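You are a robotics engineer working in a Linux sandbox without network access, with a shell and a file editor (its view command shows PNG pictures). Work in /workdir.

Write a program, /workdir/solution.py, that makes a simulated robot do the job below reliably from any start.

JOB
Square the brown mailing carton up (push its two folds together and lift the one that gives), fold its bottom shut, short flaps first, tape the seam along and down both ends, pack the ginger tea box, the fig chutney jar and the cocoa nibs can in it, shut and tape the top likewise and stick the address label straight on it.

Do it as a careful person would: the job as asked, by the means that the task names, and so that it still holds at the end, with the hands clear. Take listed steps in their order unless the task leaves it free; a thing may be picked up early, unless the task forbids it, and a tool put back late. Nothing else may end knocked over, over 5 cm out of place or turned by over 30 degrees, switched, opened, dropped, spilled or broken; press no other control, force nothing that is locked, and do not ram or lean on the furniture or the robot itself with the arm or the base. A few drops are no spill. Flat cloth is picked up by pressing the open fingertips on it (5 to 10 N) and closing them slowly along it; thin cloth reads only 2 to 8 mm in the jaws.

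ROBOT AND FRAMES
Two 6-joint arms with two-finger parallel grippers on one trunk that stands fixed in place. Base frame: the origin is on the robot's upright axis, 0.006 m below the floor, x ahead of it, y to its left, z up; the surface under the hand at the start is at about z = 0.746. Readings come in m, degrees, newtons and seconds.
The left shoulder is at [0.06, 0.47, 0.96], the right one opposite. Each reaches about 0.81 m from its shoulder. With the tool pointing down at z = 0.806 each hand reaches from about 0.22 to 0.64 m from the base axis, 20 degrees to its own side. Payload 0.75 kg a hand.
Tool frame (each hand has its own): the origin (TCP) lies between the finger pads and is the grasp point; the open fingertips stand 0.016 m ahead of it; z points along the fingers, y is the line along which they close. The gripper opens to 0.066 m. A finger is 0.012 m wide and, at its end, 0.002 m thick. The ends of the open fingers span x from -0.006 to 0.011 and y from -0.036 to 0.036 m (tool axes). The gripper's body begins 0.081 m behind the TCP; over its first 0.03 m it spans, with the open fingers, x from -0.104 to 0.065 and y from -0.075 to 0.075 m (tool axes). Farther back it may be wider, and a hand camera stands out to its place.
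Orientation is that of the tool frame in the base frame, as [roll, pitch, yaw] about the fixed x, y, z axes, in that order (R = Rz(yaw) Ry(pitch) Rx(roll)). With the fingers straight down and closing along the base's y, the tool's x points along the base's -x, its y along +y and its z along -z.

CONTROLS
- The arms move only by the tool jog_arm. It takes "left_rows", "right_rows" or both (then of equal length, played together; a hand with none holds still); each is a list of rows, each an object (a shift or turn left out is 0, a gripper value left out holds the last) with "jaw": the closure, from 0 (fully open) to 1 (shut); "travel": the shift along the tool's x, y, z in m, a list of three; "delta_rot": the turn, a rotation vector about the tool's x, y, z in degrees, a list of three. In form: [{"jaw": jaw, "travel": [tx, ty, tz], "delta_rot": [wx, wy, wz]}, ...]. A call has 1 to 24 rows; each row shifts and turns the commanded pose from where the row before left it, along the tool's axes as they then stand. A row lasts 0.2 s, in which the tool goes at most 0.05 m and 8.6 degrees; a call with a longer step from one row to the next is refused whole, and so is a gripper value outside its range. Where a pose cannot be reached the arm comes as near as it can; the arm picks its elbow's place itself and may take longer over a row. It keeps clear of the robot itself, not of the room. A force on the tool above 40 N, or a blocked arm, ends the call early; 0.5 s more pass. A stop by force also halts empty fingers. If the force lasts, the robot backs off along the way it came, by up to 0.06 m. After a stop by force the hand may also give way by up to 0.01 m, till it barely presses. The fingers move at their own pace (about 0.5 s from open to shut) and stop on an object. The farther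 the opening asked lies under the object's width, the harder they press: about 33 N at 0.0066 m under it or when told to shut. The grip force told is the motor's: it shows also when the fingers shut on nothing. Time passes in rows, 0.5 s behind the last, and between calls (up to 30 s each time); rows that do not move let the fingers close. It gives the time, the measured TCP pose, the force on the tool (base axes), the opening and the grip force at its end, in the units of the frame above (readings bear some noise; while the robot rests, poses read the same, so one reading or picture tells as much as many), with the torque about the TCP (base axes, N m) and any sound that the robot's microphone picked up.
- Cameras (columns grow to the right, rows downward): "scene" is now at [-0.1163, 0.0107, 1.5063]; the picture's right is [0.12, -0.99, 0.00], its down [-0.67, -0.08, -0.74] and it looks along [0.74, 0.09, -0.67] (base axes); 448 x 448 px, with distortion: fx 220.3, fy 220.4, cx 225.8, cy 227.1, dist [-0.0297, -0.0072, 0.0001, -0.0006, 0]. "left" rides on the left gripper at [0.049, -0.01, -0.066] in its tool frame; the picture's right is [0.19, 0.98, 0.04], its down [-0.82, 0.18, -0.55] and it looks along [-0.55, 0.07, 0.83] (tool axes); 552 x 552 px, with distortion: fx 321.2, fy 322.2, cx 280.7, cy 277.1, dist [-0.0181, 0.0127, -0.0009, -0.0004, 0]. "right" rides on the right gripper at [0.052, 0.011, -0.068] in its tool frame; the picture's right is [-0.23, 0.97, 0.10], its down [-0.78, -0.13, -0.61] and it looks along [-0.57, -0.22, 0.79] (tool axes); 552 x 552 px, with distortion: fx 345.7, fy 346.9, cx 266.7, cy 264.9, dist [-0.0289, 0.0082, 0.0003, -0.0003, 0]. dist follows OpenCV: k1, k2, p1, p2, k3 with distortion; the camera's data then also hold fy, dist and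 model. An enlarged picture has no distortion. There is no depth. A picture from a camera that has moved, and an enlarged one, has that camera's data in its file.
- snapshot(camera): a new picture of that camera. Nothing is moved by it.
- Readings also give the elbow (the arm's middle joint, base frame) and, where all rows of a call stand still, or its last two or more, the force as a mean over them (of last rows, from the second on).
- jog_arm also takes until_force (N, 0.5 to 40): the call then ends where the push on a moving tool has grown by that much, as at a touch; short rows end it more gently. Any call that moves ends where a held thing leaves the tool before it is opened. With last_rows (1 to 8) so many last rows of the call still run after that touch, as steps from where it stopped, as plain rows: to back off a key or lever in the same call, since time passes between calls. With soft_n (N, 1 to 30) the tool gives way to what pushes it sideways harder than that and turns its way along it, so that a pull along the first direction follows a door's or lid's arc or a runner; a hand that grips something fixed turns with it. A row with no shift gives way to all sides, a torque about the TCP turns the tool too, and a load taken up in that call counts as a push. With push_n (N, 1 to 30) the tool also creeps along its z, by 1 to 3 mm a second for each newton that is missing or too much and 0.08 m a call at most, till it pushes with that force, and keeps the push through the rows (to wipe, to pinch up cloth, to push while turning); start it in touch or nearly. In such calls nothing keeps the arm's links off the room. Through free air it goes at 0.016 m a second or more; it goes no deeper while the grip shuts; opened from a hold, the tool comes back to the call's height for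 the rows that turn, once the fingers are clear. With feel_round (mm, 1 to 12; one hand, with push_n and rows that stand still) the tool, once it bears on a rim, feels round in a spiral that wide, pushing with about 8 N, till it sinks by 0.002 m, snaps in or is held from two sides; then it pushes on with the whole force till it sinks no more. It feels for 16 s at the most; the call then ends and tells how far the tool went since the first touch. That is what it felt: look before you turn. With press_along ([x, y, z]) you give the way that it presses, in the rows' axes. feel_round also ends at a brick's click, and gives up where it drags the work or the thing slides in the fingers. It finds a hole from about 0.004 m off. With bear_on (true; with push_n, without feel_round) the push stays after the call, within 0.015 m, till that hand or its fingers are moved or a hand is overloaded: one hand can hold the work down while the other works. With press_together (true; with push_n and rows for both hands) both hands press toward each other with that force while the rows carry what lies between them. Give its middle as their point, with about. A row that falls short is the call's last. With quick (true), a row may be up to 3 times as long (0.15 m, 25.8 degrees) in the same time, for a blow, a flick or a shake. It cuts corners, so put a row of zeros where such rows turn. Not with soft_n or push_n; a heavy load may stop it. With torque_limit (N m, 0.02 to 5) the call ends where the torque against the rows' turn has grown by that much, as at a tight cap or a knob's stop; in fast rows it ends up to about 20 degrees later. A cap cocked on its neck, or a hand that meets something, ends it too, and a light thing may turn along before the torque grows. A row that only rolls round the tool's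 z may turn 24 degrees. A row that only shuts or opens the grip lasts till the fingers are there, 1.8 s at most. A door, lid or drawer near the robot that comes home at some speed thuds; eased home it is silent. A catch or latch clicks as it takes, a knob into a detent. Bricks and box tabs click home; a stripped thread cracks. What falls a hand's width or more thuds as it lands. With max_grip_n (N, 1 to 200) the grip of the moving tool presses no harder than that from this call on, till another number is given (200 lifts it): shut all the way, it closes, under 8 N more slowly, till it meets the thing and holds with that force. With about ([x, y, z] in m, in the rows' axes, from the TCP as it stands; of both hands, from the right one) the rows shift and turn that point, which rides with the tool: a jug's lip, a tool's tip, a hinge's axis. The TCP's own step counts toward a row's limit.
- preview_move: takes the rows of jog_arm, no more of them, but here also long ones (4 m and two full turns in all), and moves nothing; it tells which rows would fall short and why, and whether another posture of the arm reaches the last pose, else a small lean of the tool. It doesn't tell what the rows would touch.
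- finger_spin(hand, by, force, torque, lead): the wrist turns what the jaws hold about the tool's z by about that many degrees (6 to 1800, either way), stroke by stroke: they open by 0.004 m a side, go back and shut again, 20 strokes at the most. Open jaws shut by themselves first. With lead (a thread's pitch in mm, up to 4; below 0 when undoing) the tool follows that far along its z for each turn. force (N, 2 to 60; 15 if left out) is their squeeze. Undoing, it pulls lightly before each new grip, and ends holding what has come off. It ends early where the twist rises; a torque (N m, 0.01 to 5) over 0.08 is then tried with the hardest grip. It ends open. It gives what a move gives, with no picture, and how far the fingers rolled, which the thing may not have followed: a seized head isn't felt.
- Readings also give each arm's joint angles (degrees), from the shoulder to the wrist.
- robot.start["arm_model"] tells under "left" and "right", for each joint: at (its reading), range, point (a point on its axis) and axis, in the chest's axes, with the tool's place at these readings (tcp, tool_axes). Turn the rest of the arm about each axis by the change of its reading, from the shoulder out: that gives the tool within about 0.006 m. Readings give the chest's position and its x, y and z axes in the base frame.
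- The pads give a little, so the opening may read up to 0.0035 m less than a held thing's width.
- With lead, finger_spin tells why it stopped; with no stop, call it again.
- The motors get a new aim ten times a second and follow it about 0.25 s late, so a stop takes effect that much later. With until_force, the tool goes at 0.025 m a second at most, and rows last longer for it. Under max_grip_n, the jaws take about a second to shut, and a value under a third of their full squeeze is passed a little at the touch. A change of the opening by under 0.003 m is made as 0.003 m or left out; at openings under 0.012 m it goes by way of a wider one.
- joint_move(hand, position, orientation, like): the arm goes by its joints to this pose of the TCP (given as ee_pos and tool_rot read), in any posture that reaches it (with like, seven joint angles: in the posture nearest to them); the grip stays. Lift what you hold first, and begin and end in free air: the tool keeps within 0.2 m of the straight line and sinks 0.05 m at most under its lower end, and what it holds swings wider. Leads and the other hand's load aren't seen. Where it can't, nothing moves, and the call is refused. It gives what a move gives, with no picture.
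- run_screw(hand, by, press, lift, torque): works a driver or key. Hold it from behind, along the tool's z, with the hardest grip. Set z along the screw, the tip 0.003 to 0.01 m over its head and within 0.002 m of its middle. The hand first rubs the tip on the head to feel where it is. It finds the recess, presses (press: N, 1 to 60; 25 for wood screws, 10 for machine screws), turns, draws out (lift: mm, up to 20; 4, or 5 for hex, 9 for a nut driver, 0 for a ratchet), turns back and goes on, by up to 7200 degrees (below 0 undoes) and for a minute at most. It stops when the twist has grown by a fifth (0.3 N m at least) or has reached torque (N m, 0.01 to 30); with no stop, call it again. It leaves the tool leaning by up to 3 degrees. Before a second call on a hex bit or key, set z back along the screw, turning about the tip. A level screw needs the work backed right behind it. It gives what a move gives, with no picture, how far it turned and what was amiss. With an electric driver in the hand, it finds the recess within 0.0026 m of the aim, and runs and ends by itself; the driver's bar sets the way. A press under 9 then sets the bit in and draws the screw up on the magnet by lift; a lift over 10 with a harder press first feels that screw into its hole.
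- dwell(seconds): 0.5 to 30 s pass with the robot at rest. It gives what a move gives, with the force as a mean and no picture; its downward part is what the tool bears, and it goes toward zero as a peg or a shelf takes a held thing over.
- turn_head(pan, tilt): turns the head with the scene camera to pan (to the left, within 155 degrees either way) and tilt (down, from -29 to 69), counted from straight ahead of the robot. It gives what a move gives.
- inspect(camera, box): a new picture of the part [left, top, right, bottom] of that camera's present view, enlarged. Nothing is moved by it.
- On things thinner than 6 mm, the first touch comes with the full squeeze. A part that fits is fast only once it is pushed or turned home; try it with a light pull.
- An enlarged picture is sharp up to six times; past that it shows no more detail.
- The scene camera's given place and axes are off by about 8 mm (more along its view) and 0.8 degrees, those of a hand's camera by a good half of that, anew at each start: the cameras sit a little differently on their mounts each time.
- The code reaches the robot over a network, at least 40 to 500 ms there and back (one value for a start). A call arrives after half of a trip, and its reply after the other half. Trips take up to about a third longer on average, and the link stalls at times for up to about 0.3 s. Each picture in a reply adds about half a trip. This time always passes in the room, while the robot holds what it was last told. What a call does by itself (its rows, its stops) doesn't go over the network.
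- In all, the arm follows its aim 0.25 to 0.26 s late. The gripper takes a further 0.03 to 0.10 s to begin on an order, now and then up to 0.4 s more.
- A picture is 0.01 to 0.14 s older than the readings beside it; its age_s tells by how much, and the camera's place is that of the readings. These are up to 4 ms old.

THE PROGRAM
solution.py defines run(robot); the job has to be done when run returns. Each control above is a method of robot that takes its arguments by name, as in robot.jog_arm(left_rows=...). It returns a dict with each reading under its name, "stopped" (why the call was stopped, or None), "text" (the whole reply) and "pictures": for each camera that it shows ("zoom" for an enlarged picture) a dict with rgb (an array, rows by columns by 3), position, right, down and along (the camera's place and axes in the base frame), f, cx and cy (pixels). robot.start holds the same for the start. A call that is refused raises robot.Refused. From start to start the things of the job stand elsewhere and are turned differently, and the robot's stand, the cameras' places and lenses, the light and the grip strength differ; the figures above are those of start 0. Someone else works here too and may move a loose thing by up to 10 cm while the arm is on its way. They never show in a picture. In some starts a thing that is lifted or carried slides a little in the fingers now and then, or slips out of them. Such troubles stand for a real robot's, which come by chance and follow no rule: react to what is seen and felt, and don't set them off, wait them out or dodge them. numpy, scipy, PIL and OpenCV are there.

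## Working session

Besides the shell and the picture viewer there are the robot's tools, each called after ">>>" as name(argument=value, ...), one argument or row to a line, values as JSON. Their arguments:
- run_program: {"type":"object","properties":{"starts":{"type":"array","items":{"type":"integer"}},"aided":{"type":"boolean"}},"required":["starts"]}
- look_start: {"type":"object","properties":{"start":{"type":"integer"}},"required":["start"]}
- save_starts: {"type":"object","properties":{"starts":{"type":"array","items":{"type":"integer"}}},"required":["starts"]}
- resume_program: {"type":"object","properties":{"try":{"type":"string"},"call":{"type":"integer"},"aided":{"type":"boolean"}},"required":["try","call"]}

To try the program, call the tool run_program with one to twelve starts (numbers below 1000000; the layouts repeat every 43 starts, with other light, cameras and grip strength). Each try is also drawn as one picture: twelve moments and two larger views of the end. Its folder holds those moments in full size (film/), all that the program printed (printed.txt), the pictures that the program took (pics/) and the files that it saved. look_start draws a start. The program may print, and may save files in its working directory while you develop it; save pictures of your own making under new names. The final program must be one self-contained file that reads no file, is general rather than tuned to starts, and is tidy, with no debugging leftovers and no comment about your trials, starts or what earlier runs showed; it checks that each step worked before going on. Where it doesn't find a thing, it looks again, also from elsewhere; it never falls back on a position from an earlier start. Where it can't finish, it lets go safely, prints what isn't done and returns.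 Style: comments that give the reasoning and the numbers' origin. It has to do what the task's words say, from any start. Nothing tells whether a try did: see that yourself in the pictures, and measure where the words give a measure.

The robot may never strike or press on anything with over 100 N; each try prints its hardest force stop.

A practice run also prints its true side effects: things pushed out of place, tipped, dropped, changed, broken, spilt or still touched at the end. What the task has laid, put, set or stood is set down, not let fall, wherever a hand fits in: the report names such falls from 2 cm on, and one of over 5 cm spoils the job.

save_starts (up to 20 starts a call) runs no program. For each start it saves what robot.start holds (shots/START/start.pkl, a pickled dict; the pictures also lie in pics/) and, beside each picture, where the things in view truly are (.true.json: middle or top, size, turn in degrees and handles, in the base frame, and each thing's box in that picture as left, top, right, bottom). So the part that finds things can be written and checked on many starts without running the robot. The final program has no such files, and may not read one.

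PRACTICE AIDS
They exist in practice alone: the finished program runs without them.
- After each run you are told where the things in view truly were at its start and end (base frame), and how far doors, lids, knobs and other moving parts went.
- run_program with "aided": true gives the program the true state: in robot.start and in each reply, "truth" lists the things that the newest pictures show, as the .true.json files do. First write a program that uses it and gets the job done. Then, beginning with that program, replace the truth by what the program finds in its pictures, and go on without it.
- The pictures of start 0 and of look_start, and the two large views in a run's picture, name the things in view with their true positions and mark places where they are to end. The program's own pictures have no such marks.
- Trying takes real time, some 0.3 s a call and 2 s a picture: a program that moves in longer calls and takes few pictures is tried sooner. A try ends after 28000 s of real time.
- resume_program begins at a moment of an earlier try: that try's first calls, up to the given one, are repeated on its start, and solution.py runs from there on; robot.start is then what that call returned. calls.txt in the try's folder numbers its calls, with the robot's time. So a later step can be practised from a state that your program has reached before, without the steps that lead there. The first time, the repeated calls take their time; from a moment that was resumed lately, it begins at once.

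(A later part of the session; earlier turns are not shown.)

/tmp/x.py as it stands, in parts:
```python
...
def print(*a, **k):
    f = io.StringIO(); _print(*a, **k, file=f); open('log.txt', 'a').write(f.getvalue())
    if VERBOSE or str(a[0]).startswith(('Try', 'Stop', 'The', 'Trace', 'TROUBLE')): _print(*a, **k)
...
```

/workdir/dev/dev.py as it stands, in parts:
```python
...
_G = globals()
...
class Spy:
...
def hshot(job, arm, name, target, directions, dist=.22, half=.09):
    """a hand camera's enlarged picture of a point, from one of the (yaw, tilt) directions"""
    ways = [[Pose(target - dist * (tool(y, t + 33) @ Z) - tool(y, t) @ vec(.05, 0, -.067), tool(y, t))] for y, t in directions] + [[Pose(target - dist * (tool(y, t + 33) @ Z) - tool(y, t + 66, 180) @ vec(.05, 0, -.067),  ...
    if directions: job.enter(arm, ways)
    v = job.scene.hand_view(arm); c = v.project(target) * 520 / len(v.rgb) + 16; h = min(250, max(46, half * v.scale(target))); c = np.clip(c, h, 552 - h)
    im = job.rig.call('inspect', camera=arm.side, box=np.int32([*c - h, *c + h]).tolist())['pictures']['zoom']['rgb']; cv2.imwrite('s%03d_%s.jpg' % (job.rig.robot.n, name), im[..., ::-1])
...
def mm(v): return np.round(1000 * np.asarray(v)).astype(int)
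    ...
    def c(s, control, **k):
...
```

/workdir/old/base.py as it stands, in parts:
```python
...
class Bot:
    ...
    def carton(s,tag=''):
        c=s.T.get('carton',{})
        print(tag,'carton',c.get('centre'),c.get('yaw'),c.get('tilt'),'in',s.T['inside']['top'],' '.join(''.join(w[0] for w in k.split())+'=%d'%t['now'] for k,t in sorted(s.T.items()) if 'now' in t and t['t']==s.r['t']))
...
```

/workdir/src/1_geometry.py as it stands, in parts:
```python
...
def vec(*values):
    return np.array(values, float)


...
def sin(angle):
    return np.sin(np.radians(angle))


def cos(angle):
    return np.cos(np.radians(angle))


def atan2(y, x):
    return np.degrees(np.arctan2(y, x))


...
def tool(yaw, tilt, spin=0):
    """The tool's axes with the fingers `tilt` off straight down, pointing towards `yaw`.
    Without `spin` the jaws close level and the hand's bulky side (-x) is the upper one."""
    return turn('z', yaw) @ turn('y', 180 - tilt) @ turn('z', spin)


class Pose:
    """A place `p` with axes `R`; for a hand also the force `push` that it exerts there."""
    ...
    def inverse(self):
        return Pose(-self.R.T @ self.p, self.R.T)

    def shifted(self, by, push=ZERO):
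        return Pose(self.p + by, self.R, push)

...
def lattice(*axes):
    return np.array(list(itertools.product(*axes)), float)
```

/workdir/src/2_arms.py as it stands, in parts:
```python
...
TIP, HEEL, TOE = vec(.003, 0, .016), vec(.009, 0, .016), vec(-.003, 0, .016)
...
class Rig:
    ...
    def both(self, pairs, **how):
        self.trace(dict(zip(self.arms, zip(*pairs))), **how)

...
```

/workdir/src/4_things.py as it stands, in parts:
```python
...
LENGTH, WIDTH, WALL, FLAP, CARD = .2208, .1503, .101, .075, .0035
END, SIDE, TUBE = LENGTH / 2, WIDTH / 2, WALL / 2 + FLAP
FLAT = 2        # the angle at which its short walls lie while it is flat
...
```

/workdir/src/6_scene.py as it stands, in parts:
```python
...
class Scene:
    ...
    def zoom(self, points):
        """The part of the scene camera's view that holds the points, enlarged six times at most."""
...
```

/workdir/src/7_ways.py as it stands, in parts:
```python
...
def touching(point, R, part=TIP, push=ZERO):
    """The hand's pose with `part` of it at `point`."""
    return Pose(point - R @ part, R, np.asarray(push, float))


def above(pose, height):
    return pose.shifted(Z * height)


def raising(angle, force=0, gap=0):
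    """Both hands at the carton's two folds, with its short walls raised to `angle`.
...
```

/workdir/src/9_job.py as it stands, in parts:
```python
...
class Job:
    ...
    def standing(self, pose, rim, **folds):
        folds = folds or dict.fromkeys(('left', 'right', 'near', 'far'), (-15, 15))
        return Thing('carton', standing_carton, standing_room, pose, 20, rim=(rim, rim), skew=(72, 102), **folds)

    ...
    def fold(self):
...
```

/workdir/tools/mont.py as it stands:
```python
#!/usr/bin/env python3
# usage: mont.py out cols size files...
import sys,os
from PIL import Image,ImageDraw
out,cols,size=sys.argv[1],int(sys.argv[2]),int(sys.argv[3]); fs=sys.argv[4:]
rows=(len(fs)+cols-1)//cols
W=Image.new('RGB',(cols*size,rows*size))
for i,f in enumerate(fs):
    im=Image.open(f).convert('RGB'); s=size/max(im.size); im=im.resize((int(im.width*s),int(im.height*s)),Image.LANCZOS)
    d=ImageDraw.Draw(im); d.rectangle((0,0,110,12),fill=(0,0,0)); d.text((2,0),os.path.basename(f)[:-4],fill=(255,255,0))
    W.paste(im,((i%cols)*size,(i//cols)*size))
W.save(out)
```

```bash
cd /workdir && sed -n 1,110p src/4_things.py; cat dev/dev.py | head -120
```

```text
# -------------------------------------------------------------------------------- the things

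# The carton. Its frame lies on the table under its middle, with x along the long walls, from
# the left hand to the right one, and y away from the robot. While it is flat or lies open on
# its side, that is the middle of the long wall that it rests on.
LENGTH, WIDTH, WALL, FLAP, CARD = .2208, .1503, .101, .075, .0035
END, SIDE, TUBE = LENGTH / 2, WIDTH / 2, WALL / 2 + FLAP
FLAT = 2        # the angle at which its short walls lie while it is flat
# Its rim, the height of the upper short flaps' creases, when it stands on its open top flaps
# and when it stands on its shut bottom. The long flaps' creases lie one thickness higher.
BOTTOM_UP, UPRIGHT = TUBE + WALL / 2 - CARD, WALL - CARD
# The tape gun, lying on its side: x from the handle to the nose, z up from the tape's middle.
GUN_HALF = .029
ROLL, ROLL_RADIUS = vec(.04, .0095, 0), .053
ROLLER, ROLLER_RADIUS = vec(.1415, -.0505, 0), .012
HANDLE = vec(-.042, -.017, -.006)       # where it is gripped, close behind the roll
IN_JAWS = Pose(HANDLE, turn('x', -90))  # z from jaw to jaw: it can only slide in x, y and yaw
# The label lies on the feeder's top and juts out at its -y side.
FEEDER_TOP, LABEL_WIDTH, LABEL_LENGTH, LABEL_EDGE = .075, .076, .114, -.083
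TABLE_HALF = .6


def face(*corners, colour=None):
    return colour, [*corners, corners[0]]


def line(*corners):
    return None, corners


def rectangle(x0, x1, y0, y1, z):
    return [(x0, y0, z), (x1, y0, z), (x1, y1, z), (x0, y1, z)]


def circle(x, y, z, radius, angles=range(0, 360, 20)):
    return [(x + radius * cos(angle), y + radius * sin(angle), z) for angle in angles]


def walls(x0, x1, y0, y1, z0, z1):
    low, high = rectangle(x0, x1, y0, y1, z0), rectangle(x0, x1, y0, y1, z1)
    return [face(low[k - 1], low[k], high[k], high[k - 1]) for k in range(4)]


def cuboid(x0, x1, y0, y1, z0, z1, colour=None):
    return [face(*rectangle(x0, x1, y0, y1, z1), colour=colour), *walls(x0, x1, y0, y1, z0, z1)]


def flat_carton(skew=FLAT):
    """The upper layer: a short wall at the angle `skew` and a long one, with slots between their flaps."""
    crease, top, short = WIDTH * cos(skew) - END, .0078 + WIDTH * sin(skew), TUBE - CARD
    fold = crease + LENGTH
    return [line(*[(x, y * side, z) for x, y, z in corners]) for side in (1, -1) for corners in (
        [(-END, 0, .007), (-END, WALL / 2, .007), (CARD - END, WALL / 2, .008), (CARD - END, short, .008),
         (crease - CARD, short, top), (crease - CARD, WALL / 2, top)],
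        [(crease + CARD, WALL / 2, top), (crease + CARD, TUBE, top), (fold - CARD, TUBE, top),
         (fold - CARD, WALL / 2, top), (fold, WALL / 2, top), (fold, 0, top)])]


def lying_carton(skew, near):
    """On a long wall, with the short walls raised to the angle `skew`; its near end is at y = near."""
    shift, top = WIDTH * cos(skew), WIDTH * sin(skew) + CARD
    left, right = shift - END, shift + END
    return [line((left, near, top), (-END, near, 0), (END, near, 0), (right, near, top)),
            face(*rectangle(left, right, near, TUBE, top)),
            face((-END, near, 0), (left, near, top), (left, TUBE, top), (-END, TUBE, 0))]


def skewed(lines, skew):
    return [line(*[(x + y * cos(skew), y, z) for x, y, z in corners]) for _, corners in lines]


def standing_carton(rim, skew, **folds):
    """`folds` tells by how much each of the upper flaps in view is folded in."""
    def flap(angle, out, half, height, yaw):
        tip = out - FLAP * sin(angle), height + FLAP * cos(angle)
        return line(*[(x * cos(yaw) - y * sin(yaw), x * sin(yaw) + y * cos(yaw), z) for y, x, z in (
            (-half, out, height), (-half, *tip), (half, *tip), (half, out, height))])

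    short, long = (END, SIDE - CARD, rim), (SIDE, END - CARD, rim + CARD)
    creases = {'left': (*short, 180), 'right': (*short, 0), 'near': (*long, -90), 'far': (*long, 90)}
    return skewed([line((-END, SIDE, rim), (-END, SIDE, 0), (-END, -SIDE, 0), (END, -SIDE, 0), (END, -SIDE, rim)),
                   line((-END, -SIDE, 0), (-END, -SIDE, rim)),
                   *[flap(angle, *creases[name]) for name, angle in folds.items()]], skew)


def taped_carton(rim, skew):
    """With both edges of the tape, along the top and down the end that the scene camera sees."""
    end, side, top = END + CARD / 2, SIDE + CARD / 2, rim + 2 * CARD
    return skewed([line((-end, side, top), (-end, side, 0), (-end, -side, 0), (end, -side, 0), (end, -side, top)),
                   line((-end, -side, 0), *rectangle(-end, end, -side, side, top), (-end, -side, top)),
                   *[line((-end, y, top - .035), (-end, y, top), (end, y, top)) for y in (-.024, .024)]], skew)


def tape_gun():
    return [face(*circle(*ROLL[:2], .025, ROLL_RADIUS)),
            face(*circle(*ROLL[:2], .025, .037), colour='red'),
            # The small roller tells most about the turn when the handle is hidden: it counts twice.
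            *[face(*circle(*ROLLER[:2], GUN_HALF, ROLLER_RADIUS), colour='dark')] * 2,
            *cuboid(-.1535, -.022, -.028, -.006, -.02, .012)]


def held_gun(flex=0):
    """The gun in the frame IN_JAWS; the fingers let it give sideways by the angle `flex`."""
    return [face(*[(x + z * sin(flex), y, z - x * sin(flex)) for x, y, z in IN_JAWS.inverse() @ np.array(corners[1:])],
                 colour=colour) for colour, corners in tape_gun()]


def label():
    return [face(*rectangle(-LABEL_LENGTH / 2, LABEL_LENGTH / 2, -LABEL_WIDTH / 2, LABEL_WIDTH / 2, 0), colour='pale')]


# ======================================================================== development only
import pickle, time, io, base64, sys, types
np.set_printoptions(precision=4, suppress=True, linewidth=170)
_G = globals()
class _P(pickle.Pickler):
    def persistent_id(s, o):
        if isinstance(o, Spy): return ('robot',)
        if isinstance(o, (type, types.FunctionType)) and _G.get(o.__name__) is o and o.__module__ == Pose.__module__: return ('g', o.__name__)
def dumps(o):
    f = io.BytesIO(); _P(f, 4).dump(o); return f.getvalue()
def loads(b, robot=None):
    class U(pickle.Unpickler):
        def persistent_load(s, i): return robot if i[0] == 'robot' else _G[i[1]]
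    return U(io.BytesIO(b)).load()
class Spy:
    """counts calls, keeps the truth"""
    def __init__(s, robot, n=0):
        s._r, s.n, s.start, s.Refused, s.T, s.t, s.last = robot, n, robot.start, robot.Refused, {}, 0, robot.start
        s.see(robot.start)
    def see(s, r):
        s.t = r.get('t', s.t)
        if 'left_ee_pos' in r: s.last = r
        for t in r.get('truth') or []: s.T[t['name'].replace('brown mailing ', '').replace('carton ', '')] = dict(t, n=s.n)
        for l in r['text'].split('\n'):
            if 'reach' in l or l and not l.startswith(('left', 'right', 'chest', 'head', 't:', 'taken', 'stops so')) and 'times; it has' not in l: print('   TXT', s.n, l[:160])
        return r
    def __getattr__(s, k):
        if k.startswith('__'): raise AttributeError(k)
        def f(**kw):
            s.n += 1
            return s.see(getattr(s._r, k)(**kw))
        return f
LOG = []; Arm.give = 0
_play = Rig.play
def _logged_play(s, paths, *a, **k):
    try: return _play(s, paths, *a, **k)
    finally:
        for arm in paths: LOG.append((s.robot.n, arm.side, arm.motors, arm.read, arm.slide, arm.push, arm.q - arm.offset, arm.weight, s.robot.last.get(arm.side + '_force')))
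Rig.play = _logged_play
def drawn(o, view):
    im = view.rgb.copy(); m = view.hidden > 0; im[m] = im[m] * .75 + np.uint8([0, 0, 50]); px = view.project(o.corners(o.best, view.camera.p)[1])[0]
    for _, closed, a, b in o.lines:
        p = px[a:b + 1]; d = np.diff(p, axis=0)
        if not closed or (p[:-1, 1] * d[:, 0] - p[:-1, 0] * d[:, 1]).sum() > 0: cv2.polylines(im, [np.int32(np.clip(p, -2000, 2000) * 16)], False, (0, 255, 0), 1, cv2.LINE_AA, 4)
    return im
def truth_of(T, name):
    """true (place, yaw, sizes) of a thing as the models count them"""
    if name == 'carton':
        y = T['inside']['yaw']; return T['back wall']['centre'] - heading(y) * .1503, y, None
    if name == 'tape gun': t = T['red tape gun']; return t['centre'], t['yaw'], None
    if name == 'label feeder': t = T['address label']; return t['centre'] + .026 * heading(t['yaw'] + 90), t['yaw'], None
    if name == 'leaflet': t = T['leaflet']; return t['centre'] - heading(t['yaw'] + 90) * .092, t['yaw'] + 90, None
    t = T[name]; return t['centre'], t['yaw'], t['size']
SHOTS = []
def shot(job, name, centre, half=.16, models=()):
    """a scene zoom with models [(pose, lines)] drawn on it"""
    v = job.scene.zoom(centre + half * .7 * lattice(*[(-1, 1)] * 3)); im = v.rgb.copy()
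    for pose, lines in models:
        for _, l in lines: cv2.polylines(im, [np.int32(np.clip(v.project(pose @ np.array(l, float)), -2000, 2000) * 16)], False, (0, 255, 0), 1, cv2.LINE_AA, 4)
    cv2.imwrite('s%03d_%s.jpg' % (job.rig.robot.n, name), im[..., ::-1])
    SHOTS.append((job.rig.robot.n, name, v, job.left.pose, job.right.pose, dict(job.rig.robot.T))); open('shots.pkl', 'wb').write(dumps(SHOTS)); return v
def hshot(job, arm, name, target, directions, dist=.22, half=.09):
    """a hand camera's enlarged picture of a point, from one of the (yaw, tilt) directions"""
    ways = [[Pose(target - dist * (tool(y, t + 33) @ Z) - tool(y, t) @ vec(.05, 0, -.067), tool(y, t))] for y, t in directions] + [[Pose(target - dist * (tool(y, t + 33) @ Z) - tool(y, t + 66, 180) @ vec(.05, 0, -.067), tool(y, t + 66, 180))] for y, t in directions]
    if directions: job.enter(arm, ways)
    v = job.scene.hand_view(arm); c = v.project(target) * 520 / len(v.rgb) + 16; h = min(250, max(46, half * v.scale(target))); c = np.clip(c, h, 552 - h)
    im = job.rig.call('inspect', camera=arm.side, box=np.int32([*c - h, *c + h]).tolist())['pictures']['zoom']['rgb']; cv2.imwrite('s%03d_%s.jpg' % (job.rig.robot.n, name), im[..., ::-1])
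def ck(job, k, name='x'): open('ck%02d%s_%d.pkl' % (k, name, job.rig.robot.n), 'wb').write(dumps((job, job.rig.robot.n, job.rig.robot.T, k)))
def mm(v): return np.round(1000 * np.asarray(v)).astype(int)
def gun_truth(job):
    T = job.rig.robot.T; F = job.scene.carton.pose; G = job.right.pose @ job.grasp.inverse(); t = T['red tape gun']
    c = G.inverse() @ vec(*t['centre']); h = G.inverse() @ vec(*t['handles'][0]) - vec(-.094, -.018, 0); r = c + (c - h) * 1.5 * vec(0, 1, 1)
    d = F.R.T @ G.R @ (vec(.094, 0, 0) + c - h)
    return 'h%s slope %.0f side %.0f roller %s wall %s' % (mm(h), atan2(-d[2], d[0]), atan2(d[1], .094), mm(F.inverse() @ (G @ (ROLLER + r))), mm(F.inverse() @ vec(*T['left wall']['centre']))[:2])
def watch(job, rows=8):
    """splits the moves and tells how the carton truly lies after each part"""
    call = Rig.call; F = job.scene.carton.pose; R = job.rig.robot
    def c(s, control, **k):
        if control != 'jog_arm': return call(s, control, **k)
        keys = [n for n in k if n.endswith('_rows')]
        for i in range(0, len(k[keys[0]]), rows):
            r = call(s, control, **{**k, **{n: k[n][i:i + rows] for n in keys}})
            if r['stopped']: break
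            cv2.imwrite('w%03d.jpg' % (R.n + 1), job.scene.zoom(F @ lattice((-.16, .16), (-.1, .1), (.03, .25))).rgb[..., ::-1]); T = R.T
            mid = (vec(*T['carton']['centre']) + T['back wall']['centre']) / 2 if T['back wall']['n'] == R.n else vec(*T['carton']['centre']) + heading(T['carton']['yaw'] + 90) * .0765
            print(R.n, *['%s%s' % (a.side[0], mm(F.inverse() @ (a.pose @ a.point))) for a in job.rig.arms if a.side + '_rows' in keys], 'box', mm(F.inverse() @ mid)[:2], round(T['carton']['yaw'] - F.yaw), T['carton']['tilt'],
                  ' '.join('%s=%.0f' % (''.join(w[0] for w in n.split()), t['now']) for n, t in sorted(T.items()) if 'now' in t and t['n'] == R.n and abs(t['now']) > 3 and n not in ('back wall', 'right wall')), ''.join(l[6:] for l in r['text'].splitlines() if 'heard' in l))
        return r
    Rig.call = c
```

```bash
cd /workdir && cat tools/mkck.py tools/x.sh tools/mk.sh tools/dryall.sh tools/ed.py; ls dev study tools; sed -n 110,194p src/4_things.py
```

```text
#!/usr/bin/env python3
# mkck.py run call [python patch]: a checkpoint in mid stage -> /tmp/ck.pkl
import sys,re; sys.path.insert(0,'/workdir/tools'); from lab import *
import lab,glob
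R=sorted(glob.glob('/workdir/runs/%s*'%sys.argv[1]))[-1]; N=int(sys.argv[2])
f=max((f for f in glob.glob(R+'/ck*') if int(re.findall(r'_(\d+)\.pkl',f)[0])<=N),key=lambda f:int(re.findall(r'_(\d+)\.pkl',f)[0]))
spy=lab.Spy.__new__(lab.Spy); job,n,T,k=loads(open(f,'rb').read(),spy); scene=job.scene
for n,side,motors,read,slide,push,q,w,force in pickle.load(open(R+'/log.pkl','rb')):
    if n<=N: a=getattr(job,side); a.motors,a.read,a.slide,a.push,a.q=motors,read,slide,push,q+a.offset
for l in open(R+'/log.txt'):
    m=re.match(r'\s+(\d+) look (\w+)\S* q(\S+) \((\S+) (\S+) (\S+)\)',l)
    if m and int(m[1])<=N and float(m[3])>.66:
        for t in [scene.carton,scene.gun,*scene.goods]:
            if t.model.__name__==m[2]: t.seen.pose=standing((float(m[4]),float(m[5]),t.pose.p[2]),float(m[6]))
if len(sys.argv)>3: exec(sys.argv[3])
open('/tmp/ck.pkl','wb').write(dumps((job,N,T,k))); print(f,k)
#!/bin/bash
# x.sh checkpoint [LAST] < extra code: dev build with extra code, and a dry run
cd /workdir; (cat dev/go.py; echo "LAST = ${2:-99}"; cat) > /tmp/x.py; tools/mk.sh /tmp/x.py $1; OMP_NUM_THREADS=1 tools/dry.py 16 | tail -${3:-3}
#!/bin/bash
# mk.sh [dev script] [checkpoint]: builds solution.py; without arguments the final program
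cd /workdir; python3 - "$@" <<'P'
import sys,glob,base64,zlib
s='\n\n'.join(open(f).read().strip('\n')+'\n' for f in sorted(glob.glob('src/*.py')))
if len(sys.argv)>1:
    s+=open('dev/dev.py').read()
    if len(sys.argv)>2: s+="\nSTATE=%r\n"%base64.b64encode(zlib.compress(open(sys.argv[2],'rb').read())).decode()
    s+=open(sys.argv[1]).read()
open('solution.py','w').write(s)
P
python3 -m py_compile solution.py
tools/names.py
#!/bin/bash
cd /workdir; tools/mk.sh dev/go.py; export OMP_NUM_THREADS=1; rm -f /tmp/dry/*/log.txt; echo ${@:-16 2 43 44 89 90 91 92 93 51 9 96 97 55} | tr ' ' '\n' | xargs -P2 -I{} sh -c 'tools/dry.py {} > /tmp/dry_{}.txt 2>&1; cat /tmp/dry_{}.txt' | grep -v "^The end\|^Stopped" | cut -c1-200
"""sub(old, new): replace once in whichever src/dev file holds it"""
import glob
def sub(old,new):
    hits=[f for f in glob.glob('/workdir/src/*.py')+['/workdir/dev/go.py','/workdir/dev/dev.py'] if old in open(f).read()]
    assert len(hits)==1 and open(hits[0]).read().count(old)==1,(hits,old)
    s=open(hits[0]).read(); open(hits[0],'w').write(s.replace(old,new))
def cut(start,end,new):
    """replace from `start` up to (not including) `end`"""
    hits=[f for f in glob.glob('/workdir/src/*.py')+['/workdir/dev/go.py'] if start in open(f).read()]
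    assert len(hits)==1 and open(hits[0]).read().count(start)==1,(hits,start)
    s=open(hits[0]).read(); a=s.index(start); b=s.index(end,a+len(start)) if end else len(s); open(hits[0],'w').write(s[:a]+new+s[b:])
dev:
collect.py
dev.py
go.py
sv.py
tapetest.py

study:
design.py
held.py
lag.py
lagfit.py
lagfit2.py
layouts.pkl
map.py
maps.py
mid.py
needs.py
packopt.py
packopt2.py
plan.py
plan2.py
spots.py
twist.py

tools:
dry.py
dryall.sh
ed.py
lab.py
last.sh
lg.py
lgf.py
mk.sh
mkck.py
mont.py
names.py
plans.py
tl.sh
x.sh


def feeder():
    top = rectangle(-LABEL_WIDTH / 2, LABEL_WIDTH / 2, LABEL_EDGE, LABEL_EDGE + LABEL_LENGTH, FEEDER_TOP)
    return [*cuboid(-.059, .059, -.05, .0565, 0, FEEDER_TOP, 'dark'), *[face(*top, colour='pale')] * 2]


def leaflet():
    return [face((0, .212, 0), (0, -.212, 0), (.151, -.212, .263), (.151, .212, .263), colour='pale')]


def table_sides():
    return [line((-.25, y, 0), (.3, y, 0)) for y in (-TABLE_HALF, TABLE_HALF)]


def tea_box(length, width, height):
    return cuboid(-length / 2, length / 2, -width / 2, width / 2, 0, height, 'red')


def round_body(radius, height):
    """The sides and the rounded foot of an upright cylinder, seen from its -x side."""
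    return line((0, radius, height), *circle(0, 0, .0045, radius, range(90, 271, 20)), (0, -radius, height))


def jar(width, height):
    return [face(*circle(0, 0, height, .42 * width), colour='yellow'), round_body(width / 2, .65 * height)]


def can(width, height):
    return [face(*circle(0, 0, height, width / 2), colour='pale'), round_body(width / 2, height)]


class Thing:
    """Something on the table: its model, the room that it takes (a function of what was seen),
    how far it may be turned (None if it is round), the ranges of its sizes, and how it was last
    seen or is expected."""

    def __init__(self, name, model, room, pose, turned, **sizes):
        self.name, self.model, self.room, self.turned, self.sizes = name, model, room, turned, sizes
        self.seen = SimpleNamespace(pose=pose, **{size: np.mean(span) for size, span in sizes.items()})

    @property
    def pose(self):
        return self.seen.pose

    def blocks(self, pose=None):
        return [((pose or self.pose) @ middle, half) for middle, half in self.room(self.seen)]


def flat_room(seen):
    return [block(Pose(), (-END, -TUBE, 0), (END + WIDTH, TUBE, .008 + WIDTH * sin(getattr(seen, 'skew', FLAT))))]


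def lying_room(seen):
    shift = WIDTH * cos(seen.skew)
    return [block(Pose(), (min(shift, 0) - END, seen.near, 0), (max(shift, 0) + END, TUBE, WIDTH + CARD))]


def standing_room(seen):
    top = seen.rim + 2 * CARD + FLAP * cos(min(seen.near, seen.far))
    return [block(Pose(), (-END, -SIDE, 0), (END, SIDE, top))]


def taped_room(seen):
    return [block(Pose(), (-END, -SIDE, 0), (END, SIDE, seen.rim + 2 * CARD))]


def gun_room(_):
    return [block(Pose(), (-.154, -.03, -.029), (-.01, .03, .013)),
            block(Pose(), (-.014, -.045, -.029), (.094, .063, .029)),
            block(Pose(), (.09, -.063, -.029), (.154, 0, .029))]


def feeder_room(_):
    return [block(Pose(), (-.06, -.052, 0), (.06, .058, FEEDER_TOP)),
            block(Pose(), (-.04, LABEL_EDGE, .07), (.04, 0, FEEDER_TOP))]


def leaflet_room(_):
    return [block(Pose(R=turn('y', 30)), (0, -.212, 0), (.15, .212, .305))]


def goods_room(seen):
    length = getattr(seen, 'length', seen.width)
    return [block(Pose(), (-length / 2, -seen.width / 2, 0), (length / 2, seen.width / 2, seen.height))]
```

```bash
cd /workdir && export OMP_NUM_THREADS=1; python3 tools/mkck.py 092_start94 119 && cp /tmp/ck.pkl /tmp/ck94.pkl && cat > dev/sq.py <<'E'
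def tell(job, F, name, pic=False):
    R = job.rig.robot; last = R.last
    v = job.scene.zoom(F @ lattice((-.14, .3), (-.13, .13), (0, .1))); T = R.T; Fi = F.inverse()
    if pic: cv2.imwrite('w%03d.jpg' % R.n, v.rgb[..., ::-1]); hshot(job, job.right, 'h', job.right.pose @ TOE, [], half=.05)
    if _G.get('DRY'): return
    print(name, *['%s%s f%s' % (a.side[0], mm(Fi @ (a.pose @ TOE))[::2], np.round(-Fi.R @ last[a.side + '_force']).astype(int)) for a in job.rig.arms], 'lw', T['left wall']['now'], 'tilt', T['carton']['tilt'], 'c', mm(Fi @ vec(*T['carton']['centre']))[::2], 'b', mm(Fi @ vec(*T['back wall']['centre']))[::2])
E
(cat dev/sq.py; cat <<'E'
def before(job, robot):
    rig = job.rig; F = frame = job.scene.carton.pose; force = 12
    rig.both(frame @ [raising(FLAT, gap=.008)], step=.01); tell(job, F, 'gap', True)
    frame = frame @ Pose(X * .004)
    rig.both(frame @ [raising(FLAT, 3), raising(FLAT, force)], step=.003); tell(job, F, 'sq', True)
    for a in ((3, 4, 5), (6, 8), (10, 12.5), (15, 17.5), (20, 22.5), (25, 27.5), (30, 32.5), (35, 37.5)):
        rig.both(frame @ [raising(angle, force) for angle in a]); tell(job, F, a[-1], True)
E
) | tools/x.sh /tmp/ck94.pkl 0
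```

```text
/workdir/runs/092_start94/ck01_65.pkl 1
The end
== dry 16: 40 calls, 30 pics, sim 24 s, cpu 1 s
```

>>> resume_program(
  try="092_start94",
  call=119,
  aided=true,
)

```text
start 94: the program ran to its end; ended at 323 s after 40 calls; force stops 0; side effects: the hand isn't clear of parcel; picture: runs/093_start94/film.png
truly, at the start (base frame, m): brown mailing carton middle [0.426, -0.286, 0.742], turned -87.0 degrees; ginger tea box middle [0.343, 0.043, 0.77], turned -103.0 degrees; brown mailing carton inside top [0.381, -0.288, 0.819], turned -87.0 degrees; fig chutney jar middle [0.429, -0.023, 0.773], turned -105.0 degrees; cocoa nibs can middle [0.422, 0.106, 0.778], turned -110.0 degrees; address label middle [0.543, -0.006, 0.816], turned -99.0 degrees; brown mailing carton front bottom flap middle [0.337, -0.29, 0.742], turned to 0.0 degrees (shut 90.0, open 0.0); brown mailing carton left bottom flap middle [0.339, -0.255, 0.749], turned to 0.0 degrees (shut 90.0, open 0.0); brown mailing carton left wall middle [0.424, -0.25, 0.749], turned to 2.0 degrees (shut 90.0, open 0.0); brown mailing carton back bottom flap middle [0.345, -0.44, 0.751], turned to 0.0 degrees (shut 90.0, open 0.0); brown mailing carton back wall middle [0.433, -0.435, 0.751], turned to 178.0 degrees (shut 90.0, open 0.0); label feeder middle [0.569, -0.01, 0.778], turned -99.0 degrees; brown mailing carton front top flap middle [0.515, -0.281, 0.742], turned to 0.0 degrees (shut 90.0, open 0.0); brown mailing carton left top flap middle [0.509, -0.246, 0.749], turned to 0.0 degrees (shut 90.0, open 0.0); brown mailing carton back top flap middle [0.522, -0.431, 0.751], turned to 0.0 degrees (shut 90.0, open 0.0); red tape gun middle [0.406,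 -0.642, 0.769], turned 1.0 degrees
truly, at the end (base frame, m): brown mailing carton middle [0.351, -0.206, 0.742], turned -89.0 degrees; ginger tea box middle [0.336, 0.221, 0.77], turned 68.0 degrees; brown mailing carton inside top [0.306, -0.207, 0.819], turned -89.0 degrees; fig chutney jar middle [0.587, -0.601, 0.773], turned -114.0 degrees; cocoa nibs can middle [0.422, 0.106, 0.778], turned -110.0 degrees; address label middle [0.543, -0.006, 0.816], turned -99.0 degrees; brown mailing carton left wall middle [0.35, -0.171, 0.749], turned to 2.0 degrees (shut 90.0, open 0.0); brown mailing carton left bottom flap middle [0.266, -0.172, 0.749], turned to 0.0 degrees (shut 90.0, open 0.0); brown mailing carton left top flap middle [0.435, -0.17, 0.749], turned to 0.0 degrees (shut 90.0, open 0.0); brown mailing carton back wall middle [0.354, -0.356, 0.751], turned to 178.0 degrees (shut 90.0, open 0.0); brown mailing carton back bottom flap middle [0.265, -0.358, 0.751], turned to 0.0 degrees (shut 90.0, open 0.0); brown mailing carton front bottom flap middle [0.262, -0.208, 0.742], turned to 0.1 degrees (shut 90.0, open 0.0); brown mailing carton back top flap middle [0.442, -0.355, 0.751], turned to 0.0 degrees (shut 90.0, open 0.0); red tape gun middle [0.406, -0.642, 0.769], turned 1.0 degrees; label feeder middle [0.569, -0.01, 0.778], turned -99.0 degrees; carton leaflet middle [0.744, -0.379, 0.873], turned -95.0 degrees
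truly, parts that move: brown mailing carton front bottom flap turns from 90 (shut) to 0 (open) degrees: 0 at the start, 0 to 0.1 on the way, 0.1 at the end; brown mailing carton left bottom flap turns from 90 (shut) to 0 (open) degrees: 0 at the start, 0 to 0 on the way, 0 at the end; brown mailing carton left wall turns from 90 (shut) to 0 (open) degrees: 2 at the start, 2 to 2 on the way, 2 at the end; brown mailing carton back bottom flap turns from 90 (shut) to 0 (open) degrees: 0 at the start, 0 to 0 on the way, 0 at the end; brown mailing carton back wall turns from 90 (shut) to 0 (open) degrees: 178 at the start, 178 to 178 on the way, 178 at the end; brown mailing carton front top flap turns from 90 (shut) to 0 (open) degrees: 0 at the start, 0 to 0 on the way, 0 at the end; brown mailing carton left top flap turns from 90 (shut) to 0 (open) degrees: 0 at the start, 0 to 0 on the way, 0 at the end; brown mailing carton back top flap turns from 90 (shut) to 0 (open) degrees: 0 at the start, 0 to 0 on the way, 0 at the end
gap l[-121    6] f[13  8 -9] r[270   7] f[ 2  7 -5] lw 2.0 tilt 0 c [2 2] b [151  11]
sq l[-107    6] f[ 17  -2 -20] r[262   7] f[-18  -6   3] lw 2.0 tilt 0 c [2 3] b [152  11]
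5 l[-102    6] f[ 13   0 -15] r[248  21] f[-4 -7  8] lw 2.0 tilt 0 c [9 2] b [159  11]
8 l[-102    6] f[ 13   1 -15] r[247  28] f[-4 -7 10] lw 2.0 tilt 0 c [9 2] b [159  11]
12.5 l[-102    6] f[ 11   0 -15] r[247  38] f[-4 -7  8] lw 2.0 tilt 0 c [9 2] b [159  11]
17.5 l[-102    6] f[ 14   2 -15] r[245  49] f[-4 -8  8] lw 2.0 tilt 0 c [9 2] b [159  11]
22.5 l[-102    6] f[ 12   2 -16] r[241  60] f[-5 -8  6] lw 2.0 tilt 0 c [9 2] b [159  11]
27.5 l[-102    6] f[ 11   2 -14] r[237  71] f[-4 -8  6] lw 2.0 tilt 0 c [9 2] b [159  11]
32.5 l[-102    6] f[ 15   5 -12] r[232  82] f[-5 -8  4] lw 2.0 tilt 0 c [9 2] b [159  11]
37.5 l[-102    6] f[ 14   4 -10] r[226  92] f[-4 -9  6] lw 2.0 tilt 0 c [9 2] b [159  11]
The end
```

```bash
cd /workdir/runs/093_start94 && ls | head -40; python3 ../../tools/mont.py /tmp/m.jpg 3 500 w121.jpg s123_h.jpg s127_h.jpg w125.jpg w129.jpg s131_h.jpg
```

```text
calls.txt
film
film.png
fits.pkl
log.pkl
log.txt
pics
printed.txt
s123_h.jpg
s127_h.jpg
s131_h.jpg
s135_h.jpg
s139_h.jpg
s143_h.jpg
s147_h.jpg
s151_h.jpg
s155_h.jpg
s159_h.jpg
solution.py
w121.jpg
w125.jpg
w129.jpg
w133.jpg
w137.jpg
w141.jpg
w145.jpg
w149.jpg
w153.jpg
w157.jpg
```

View /tmp/m.jpg

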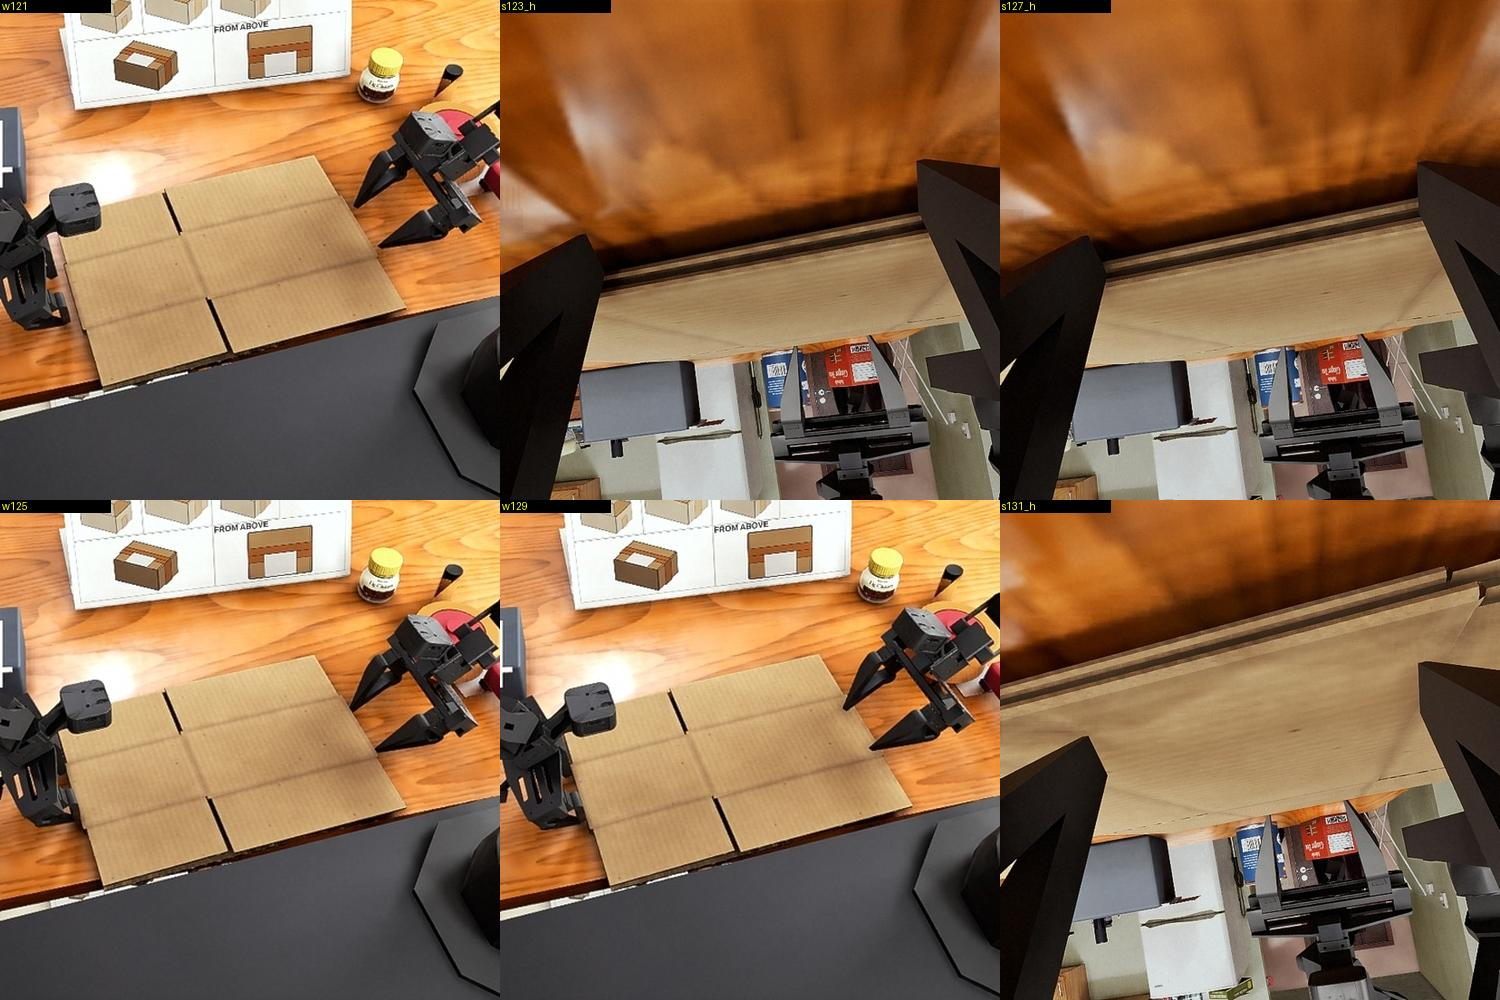

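```bash
cd /workdir/runs/093_start94 && python3 -c "
import cv2,numpy as np
o=[]
for f,b in (('s127_h',(.1,.42,.35,.67)),('s127_h',(.72,.28,.97,.53)),('s131_h',(.75,.05,1,.3)),('s135_h',(.6,0,.85,.25)),('s135_h',(.0,0.05,.25,.3)),('s123_h',(.1,.42,.35,.67))):
    im=cv2.imread(f+'.jpg'); n=len(im); x0,y0,x1,y1=[int(n*v) for v in b]; o.append((255*(cv2.resize(im[y0:y1,x0:x1],(480,480),interpolation=cv2.INTER_CUBIC)/255)**.6).astype(np.uint8))
cv2.imwrite('/tmp/m.jpg',np.vstack([np.hstack(o[:3]),np.hstack(o[3:])]))"
```

```text
(no output)
```

View /tmp/m.jpg

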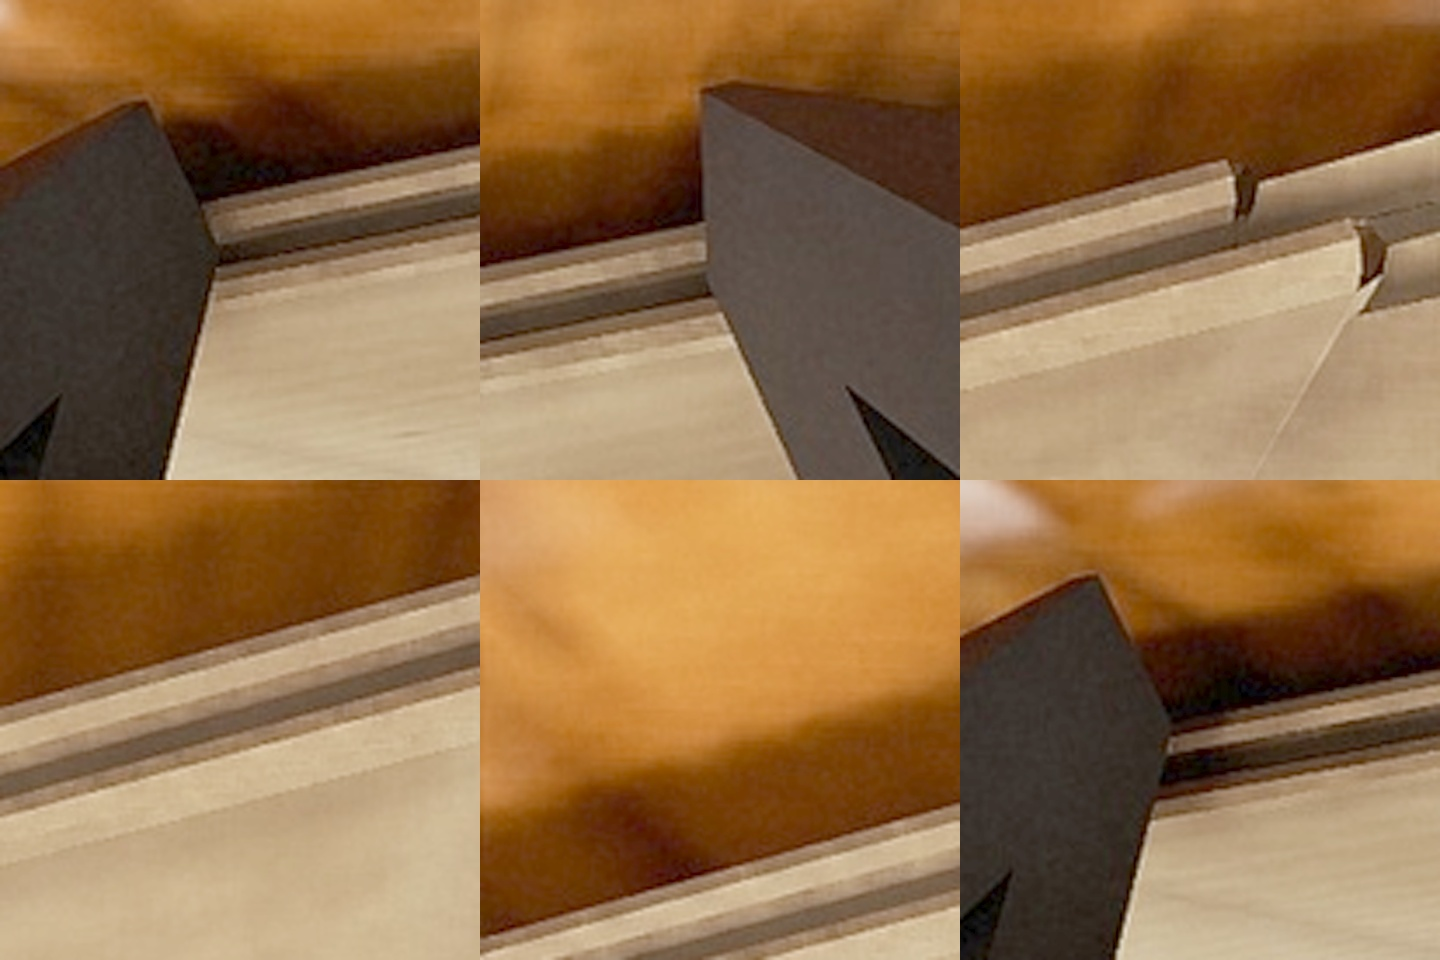

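```bash
cd /workdir && export OMP_NUM_THREADS=1; cat >> dev/sq.py <<'E'
def rz(angle, force=0, gap=0, tr=46, tl=25, lf=None, down=1):
    along = vec(cos(angle), 0, sin(angle)); fold = vec(END, 0, CARD) + (WIDTH + gap) * along; lf = min(force, 8) if lf is None else lf
    fold[2] += .012 * (sin(tr) - sin(46))
    return [touching((-END - gap, 0, .012 * sin(tl)), tool(0, tl), TOE, lf * (X - Z) - 2 * Z), touching(fold, tool(180, tr), TOE, -force * along - Z * (2 + force / 3 * down) * (angle <= FLAT))]
def true_frame(job):
    if _G.get('DRY'): return job.scene.carton.pose
    T = job.rig.robot.T; c = T['carton']['centre']; b = T['back wall']['centre']; return standing((*c[:2], job.scene.table), atan2(b[1] - c[1], b[0] - c[0]))
E
(cat dev/sq.py; cat <<'E'
def before(job, robot):
    rig = job.rig; F = job.scene.carton.pose; tell(job, F, 'start'); off = F.p - true_frame(job).p
    for tr in (46, 35, 25):
        F = true_frame(job).shifted(off); print('tilt', tr); force = 12
        rig.both(F @ [[above(p, .03) for p in rz(FLAT, gap=.012, tr=tr)], rz(FLAT, gap=.008, tr=tr)], step=.01)
        frame = F @ Pose(X * .004)
        rig.both(frame @ [rz(FLAT, 3, tr=tr), rz(FLAT, force, tr=tr)], step=.003); tell(job, F, 'sq', True)
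        for a in ((2.1,), (3,), (4,), (5, 6, 8), (10, 12.5)):
            rig.both(frame @ [rz(angle, force, tr=tr) for angle in a]); tell(job, F, a[-1], a[-1] in (3, 8))
        rig.both(frame @ [rz(4, 0, tr=tr), rz(4, gap=.012, tr=tr), [above(p, .03) for p in rz(FLAT, gap=.02, tr=tr)]]); tell(job, F, 'off')
E
) | tools/x.sh /tmp/ck94.pkl 0
```

```text
tilt 25
The end
== dry 16: 64 calls, 40 pics, sim 51 s, cpu 2 s
```

>>> resume_program(
  try="092_start94",
  call=119,
  aided=true,
)

```text
start 94: the program ran to its end; ended at 349 s after 64 calls; force stops 0; side effects: none; picture: runs/094_start94/film.png
truly, at the start (base frame, m): brown mailing carton middle [0.426, -0.286, 0.742], turned -87.0 degrees; ginger tea box middle [0.343, 0.043, 0.77], turned -103.0 degrees; brown mailing carton inside top [0.381, -0.288, 0.819], turned -87.0 degrees; fig chutney jar middle [0.429, -0.023, 0.773], turned -105.0 degrees; cocoa nibs can middle [0.422, 0.106, 0.778], turned -110.0 degrees; address label middle [0.543, -0.006, 0.816], turned -99.0 degrees; brown mailing carton front bottom flap middle [0.337, -0.29, 0.742], turned to 0.0 degrees (shut 90.0, open 0.0); brown mailing carton left bottom flap middle [0.339, -0.255, 0.749], turned to 0.0 degrees (shut 90.0, open 0.0); brown mailing carton left wall middle [0.424, -0.25, 0.749], turned to 2.0 degrees (shut 90.0, open 0.0); brown mailing carton back bottom flap middle [0.345, -0.44, 0.751], turned to 0.0 degrees (shut 90.0, open 0.0); brown mailing carton back wall middle [0.433, -0.435, 0.751], turned to 178.0 degrees (shut 90.0, open 0.0); label feeder middle [0.569, -0.01, 0.778], turned -99.0 degrees; brown mailing carton front top flap middle [0.515, -0.281, 0.742], turned to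 0.0 degrees (shut 90.0, open 0.0); brown mailing carton left top flap middle [0.509, -0.246, 0.749], turned to 0.0 degrees (shut 90.0, open 0.0); brown mailing carton back top flap middle [0.522, -0.431, 0.751], turned to 0.0 degrees (shut 90.0, open 0.0); red tape gun middle [0.406, -0.642, 0.769], turned 1.0 degrees
truly, at the end (base frame, m): brown mailing carton middle [0.353, -0.206, 0.742], turned -90.0 degrees; ginger tea box middle [0.336, 0.221, 0.77], turned 68.0 degrees; brown mailing carton inside top [0.308, -0.206, 0.819], turned -90.0 degrees; fig chutney jar middle [0.587, -0.601, 0.773], turned -114.0 degrees; cocoa nibs can middle [0.422, 0.106, 0.778], turned -110.0 degrees; address label middle [0.543, -0.006, 0.816], turned -99.0 degrees; brown mailing carton left wall middle [0.353, -0.171, 0.749], turned to 2.0 degrees (shut 90.0, open 0.0); brown mailing carton right wall middle [0.352, -0.391, 0.745], turned to 2.0 degrees (shut 90.0, open 0.0); brown mailing carton left bottom flap middle [0.268, -0.171, 0.749], turned to 0.0 degrees (shut 90.0, open 0.0); brown mailing carton right bottom flap middle [0.267, -0.391, 0.745], turned to 0.0 degrees (shut 90.0, open 0.0); brown mailing carton left top flap middle [0.438, -0.171, 0.749], turned to 0.0 degrees (shut 90.0, open 0.0); brown mailing carton right top flap middle [0.437, -0.392, 0.745], turned to -0.0 degrees (shut 90.0, open 0.0); brown mailing carton back wall middle [0.352, -0.356, 0.751], turned to 178.0 degrees (shut 90.0, open 0.0); red tape gun middle [0.406, -0.642, 0.769], turned 1.0 degrees; brown mailing carton back bottom flap middle [0.263, -0.356, 0.751], turned to 0.0 degrees (shut 90.0, open 0.0); brown mailing carton front bottom flap middle [0.264, -0.206, 0.742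], turned to 0.1 degrees (shut 90.0, open 0.0)
truly, parts that move: brown mailing carton front bottom flap turns from 90 (shut) to 0 (open) degrees: 0 at the start, 0 to 0.1 on the way, 0.1 at the end; brown mailing carton left bottom flap turns from 90 (shut) to 0 (open) degrees: 0 at the start, 0 to 0 on the way, 0 at the end; brown mailing carton left wall turns from 90 (shut) to 0 (open) degrees: 2 at the start, 2 to 14.4 on the way, 2 at the end; brown mailing carton back bottom flap turns from 90 (shut) to 0 (open) degrees: 0 at the start, 0 to 0 on the way, 0 at the end; brown mailing carton back wall turns from 90 (shut) to 0 (open) degrees: 178 at the start, 165.6 to 178 on the way, 178 at the end; brown mailing carton front top flap turns from 90 (shut) to 0 (open) degrees: 0 at the start, 0 to 0.1 on the way, 0.1 at the end; brown mailing carton left top flap turns from 90 (shut) to 0 (open) degrees: 0 at the start, 0 to 0 on the way, 0 at the end; brown mailing carton back top flap turns from 90 (shut) to 0 (open) degrees: 0 at the start, 0 to 0 on the way, 0 at the end
start l[-121   84] f[-10  -5   5] r[273  89] f[ 1 -2 -2] lw 2.0 tilt 0 c [2 2] b [151  11]
tilt 46
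sq l[-108    6] f[ 19   2 -16] r[260   7] f[-14  -4   3] lw 2.4 tilt 0 c [1 3] b [151  12]
2.1 l[-108    6] f[ 21   4 -16] r[260  10] f[-17  -2   7] lw 3.7 tilt 0 c [2 3] b [151  16]
3 l[-108    6] f[ 20   3 -17] r[260  16] f[-18  -6   7] lw 5.8 tilt 0 c [2 3] b [151  21]
4 l[-108    6] f[ 19   1 -17] r[260  18] f[-17  -5   6] lw 6.7 tilt 0 c [2 3] b [151  23]
8 l[-108    6] f[ 19   3 -16] r[258  27] f[-16  -7   7] lw 10.4 tilt 0 c [2 3] b [149  33]
12.5 l[-108    6] f[ 19   3 -16] r[257  38] f[-15  -7   7] lw 14.4 tilt 0 c [2 3] b [147  43]
off l[-128   35] f[-15  -8   7] r[285  39] f[2 1 6] lw 2.0 tilt 0 c [4 2] b [154  11]
tilt 35
sq l[-108    6] f[ 28   8 -18] r[261   6] f[-14  -5   1] lw 2.0 tilt 0 c [1 3] b [151  11]
2.1 l[-109    5] f[ 29   9 -18] r[261   7] f[-18  -3   7] lw 2.7 tilt 0 c [2 3] b [151  13]
3 l[-109    5] f[ 29   9 -17] r[261  12] f[-18  -5   7] lw 4.7 tilt 0 c [2 3] b [151  18]
4 l[-108    5] f[ 27   9 -19] r[260  15] f[-18  -4   7] lw 5.9 tilt 0 c [2 3] b [151  21]
8 l[-108    5] f[ 28   8 -19] r[259  25] f[-18  -8   5] lw 10.2 tilt 0 c [2 3] b [150  32]
12.5 l[-108    5] f[ 27   9 -18] r[258  35] f[-17  -7   6] lw 13.6 tilt 0 c [2 3] b [148  41]
off l[-127   35] f[-14  -9   5] r[285  37] f[2 2 7] lw 2.0 tilt 0 c [5 2] b [155  11]
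tilt 25
sq l[-108    6] f[ 25   7 -17] r[261   4] f[-14  -4  -2] lw 2.0 tilt 0 c [1 3] b [151  11]
2.1 l[-108    6] f[ 27   7 -19] r[261   4] f[-16   1   4] lw 2.0 tilt 0 c [1 3] b [151  11]
3 l[-108    6] f[ 28   8 -18] r[261   8] f[-18  -6   8] lw 3.4 tilt 0 c [1 3] b [151  15]
4 l[-108    6] f[ 27   8 -18] r[261  11] f[-16  -5   7] lw 4.3 tilt 0 c [1 3] b [151  17]
8 l[-108    6] f[ 25   7 -19] r[260  21] f[-17  -6   6] lw 8.2 tilt 0 c [2 3] b [150  27]
12.5 l[-108    6] f[ 25   7 -17] r[258  32] f[-15  -7   7] lw 12.4 tilt 0 c [2 3] b [148  38]
off l[-127   35] f[-15  -9   6] r[285  35] f[2 2 7] lw 2.0 tilt 0 c [4 2] b [154  11]
The end
```

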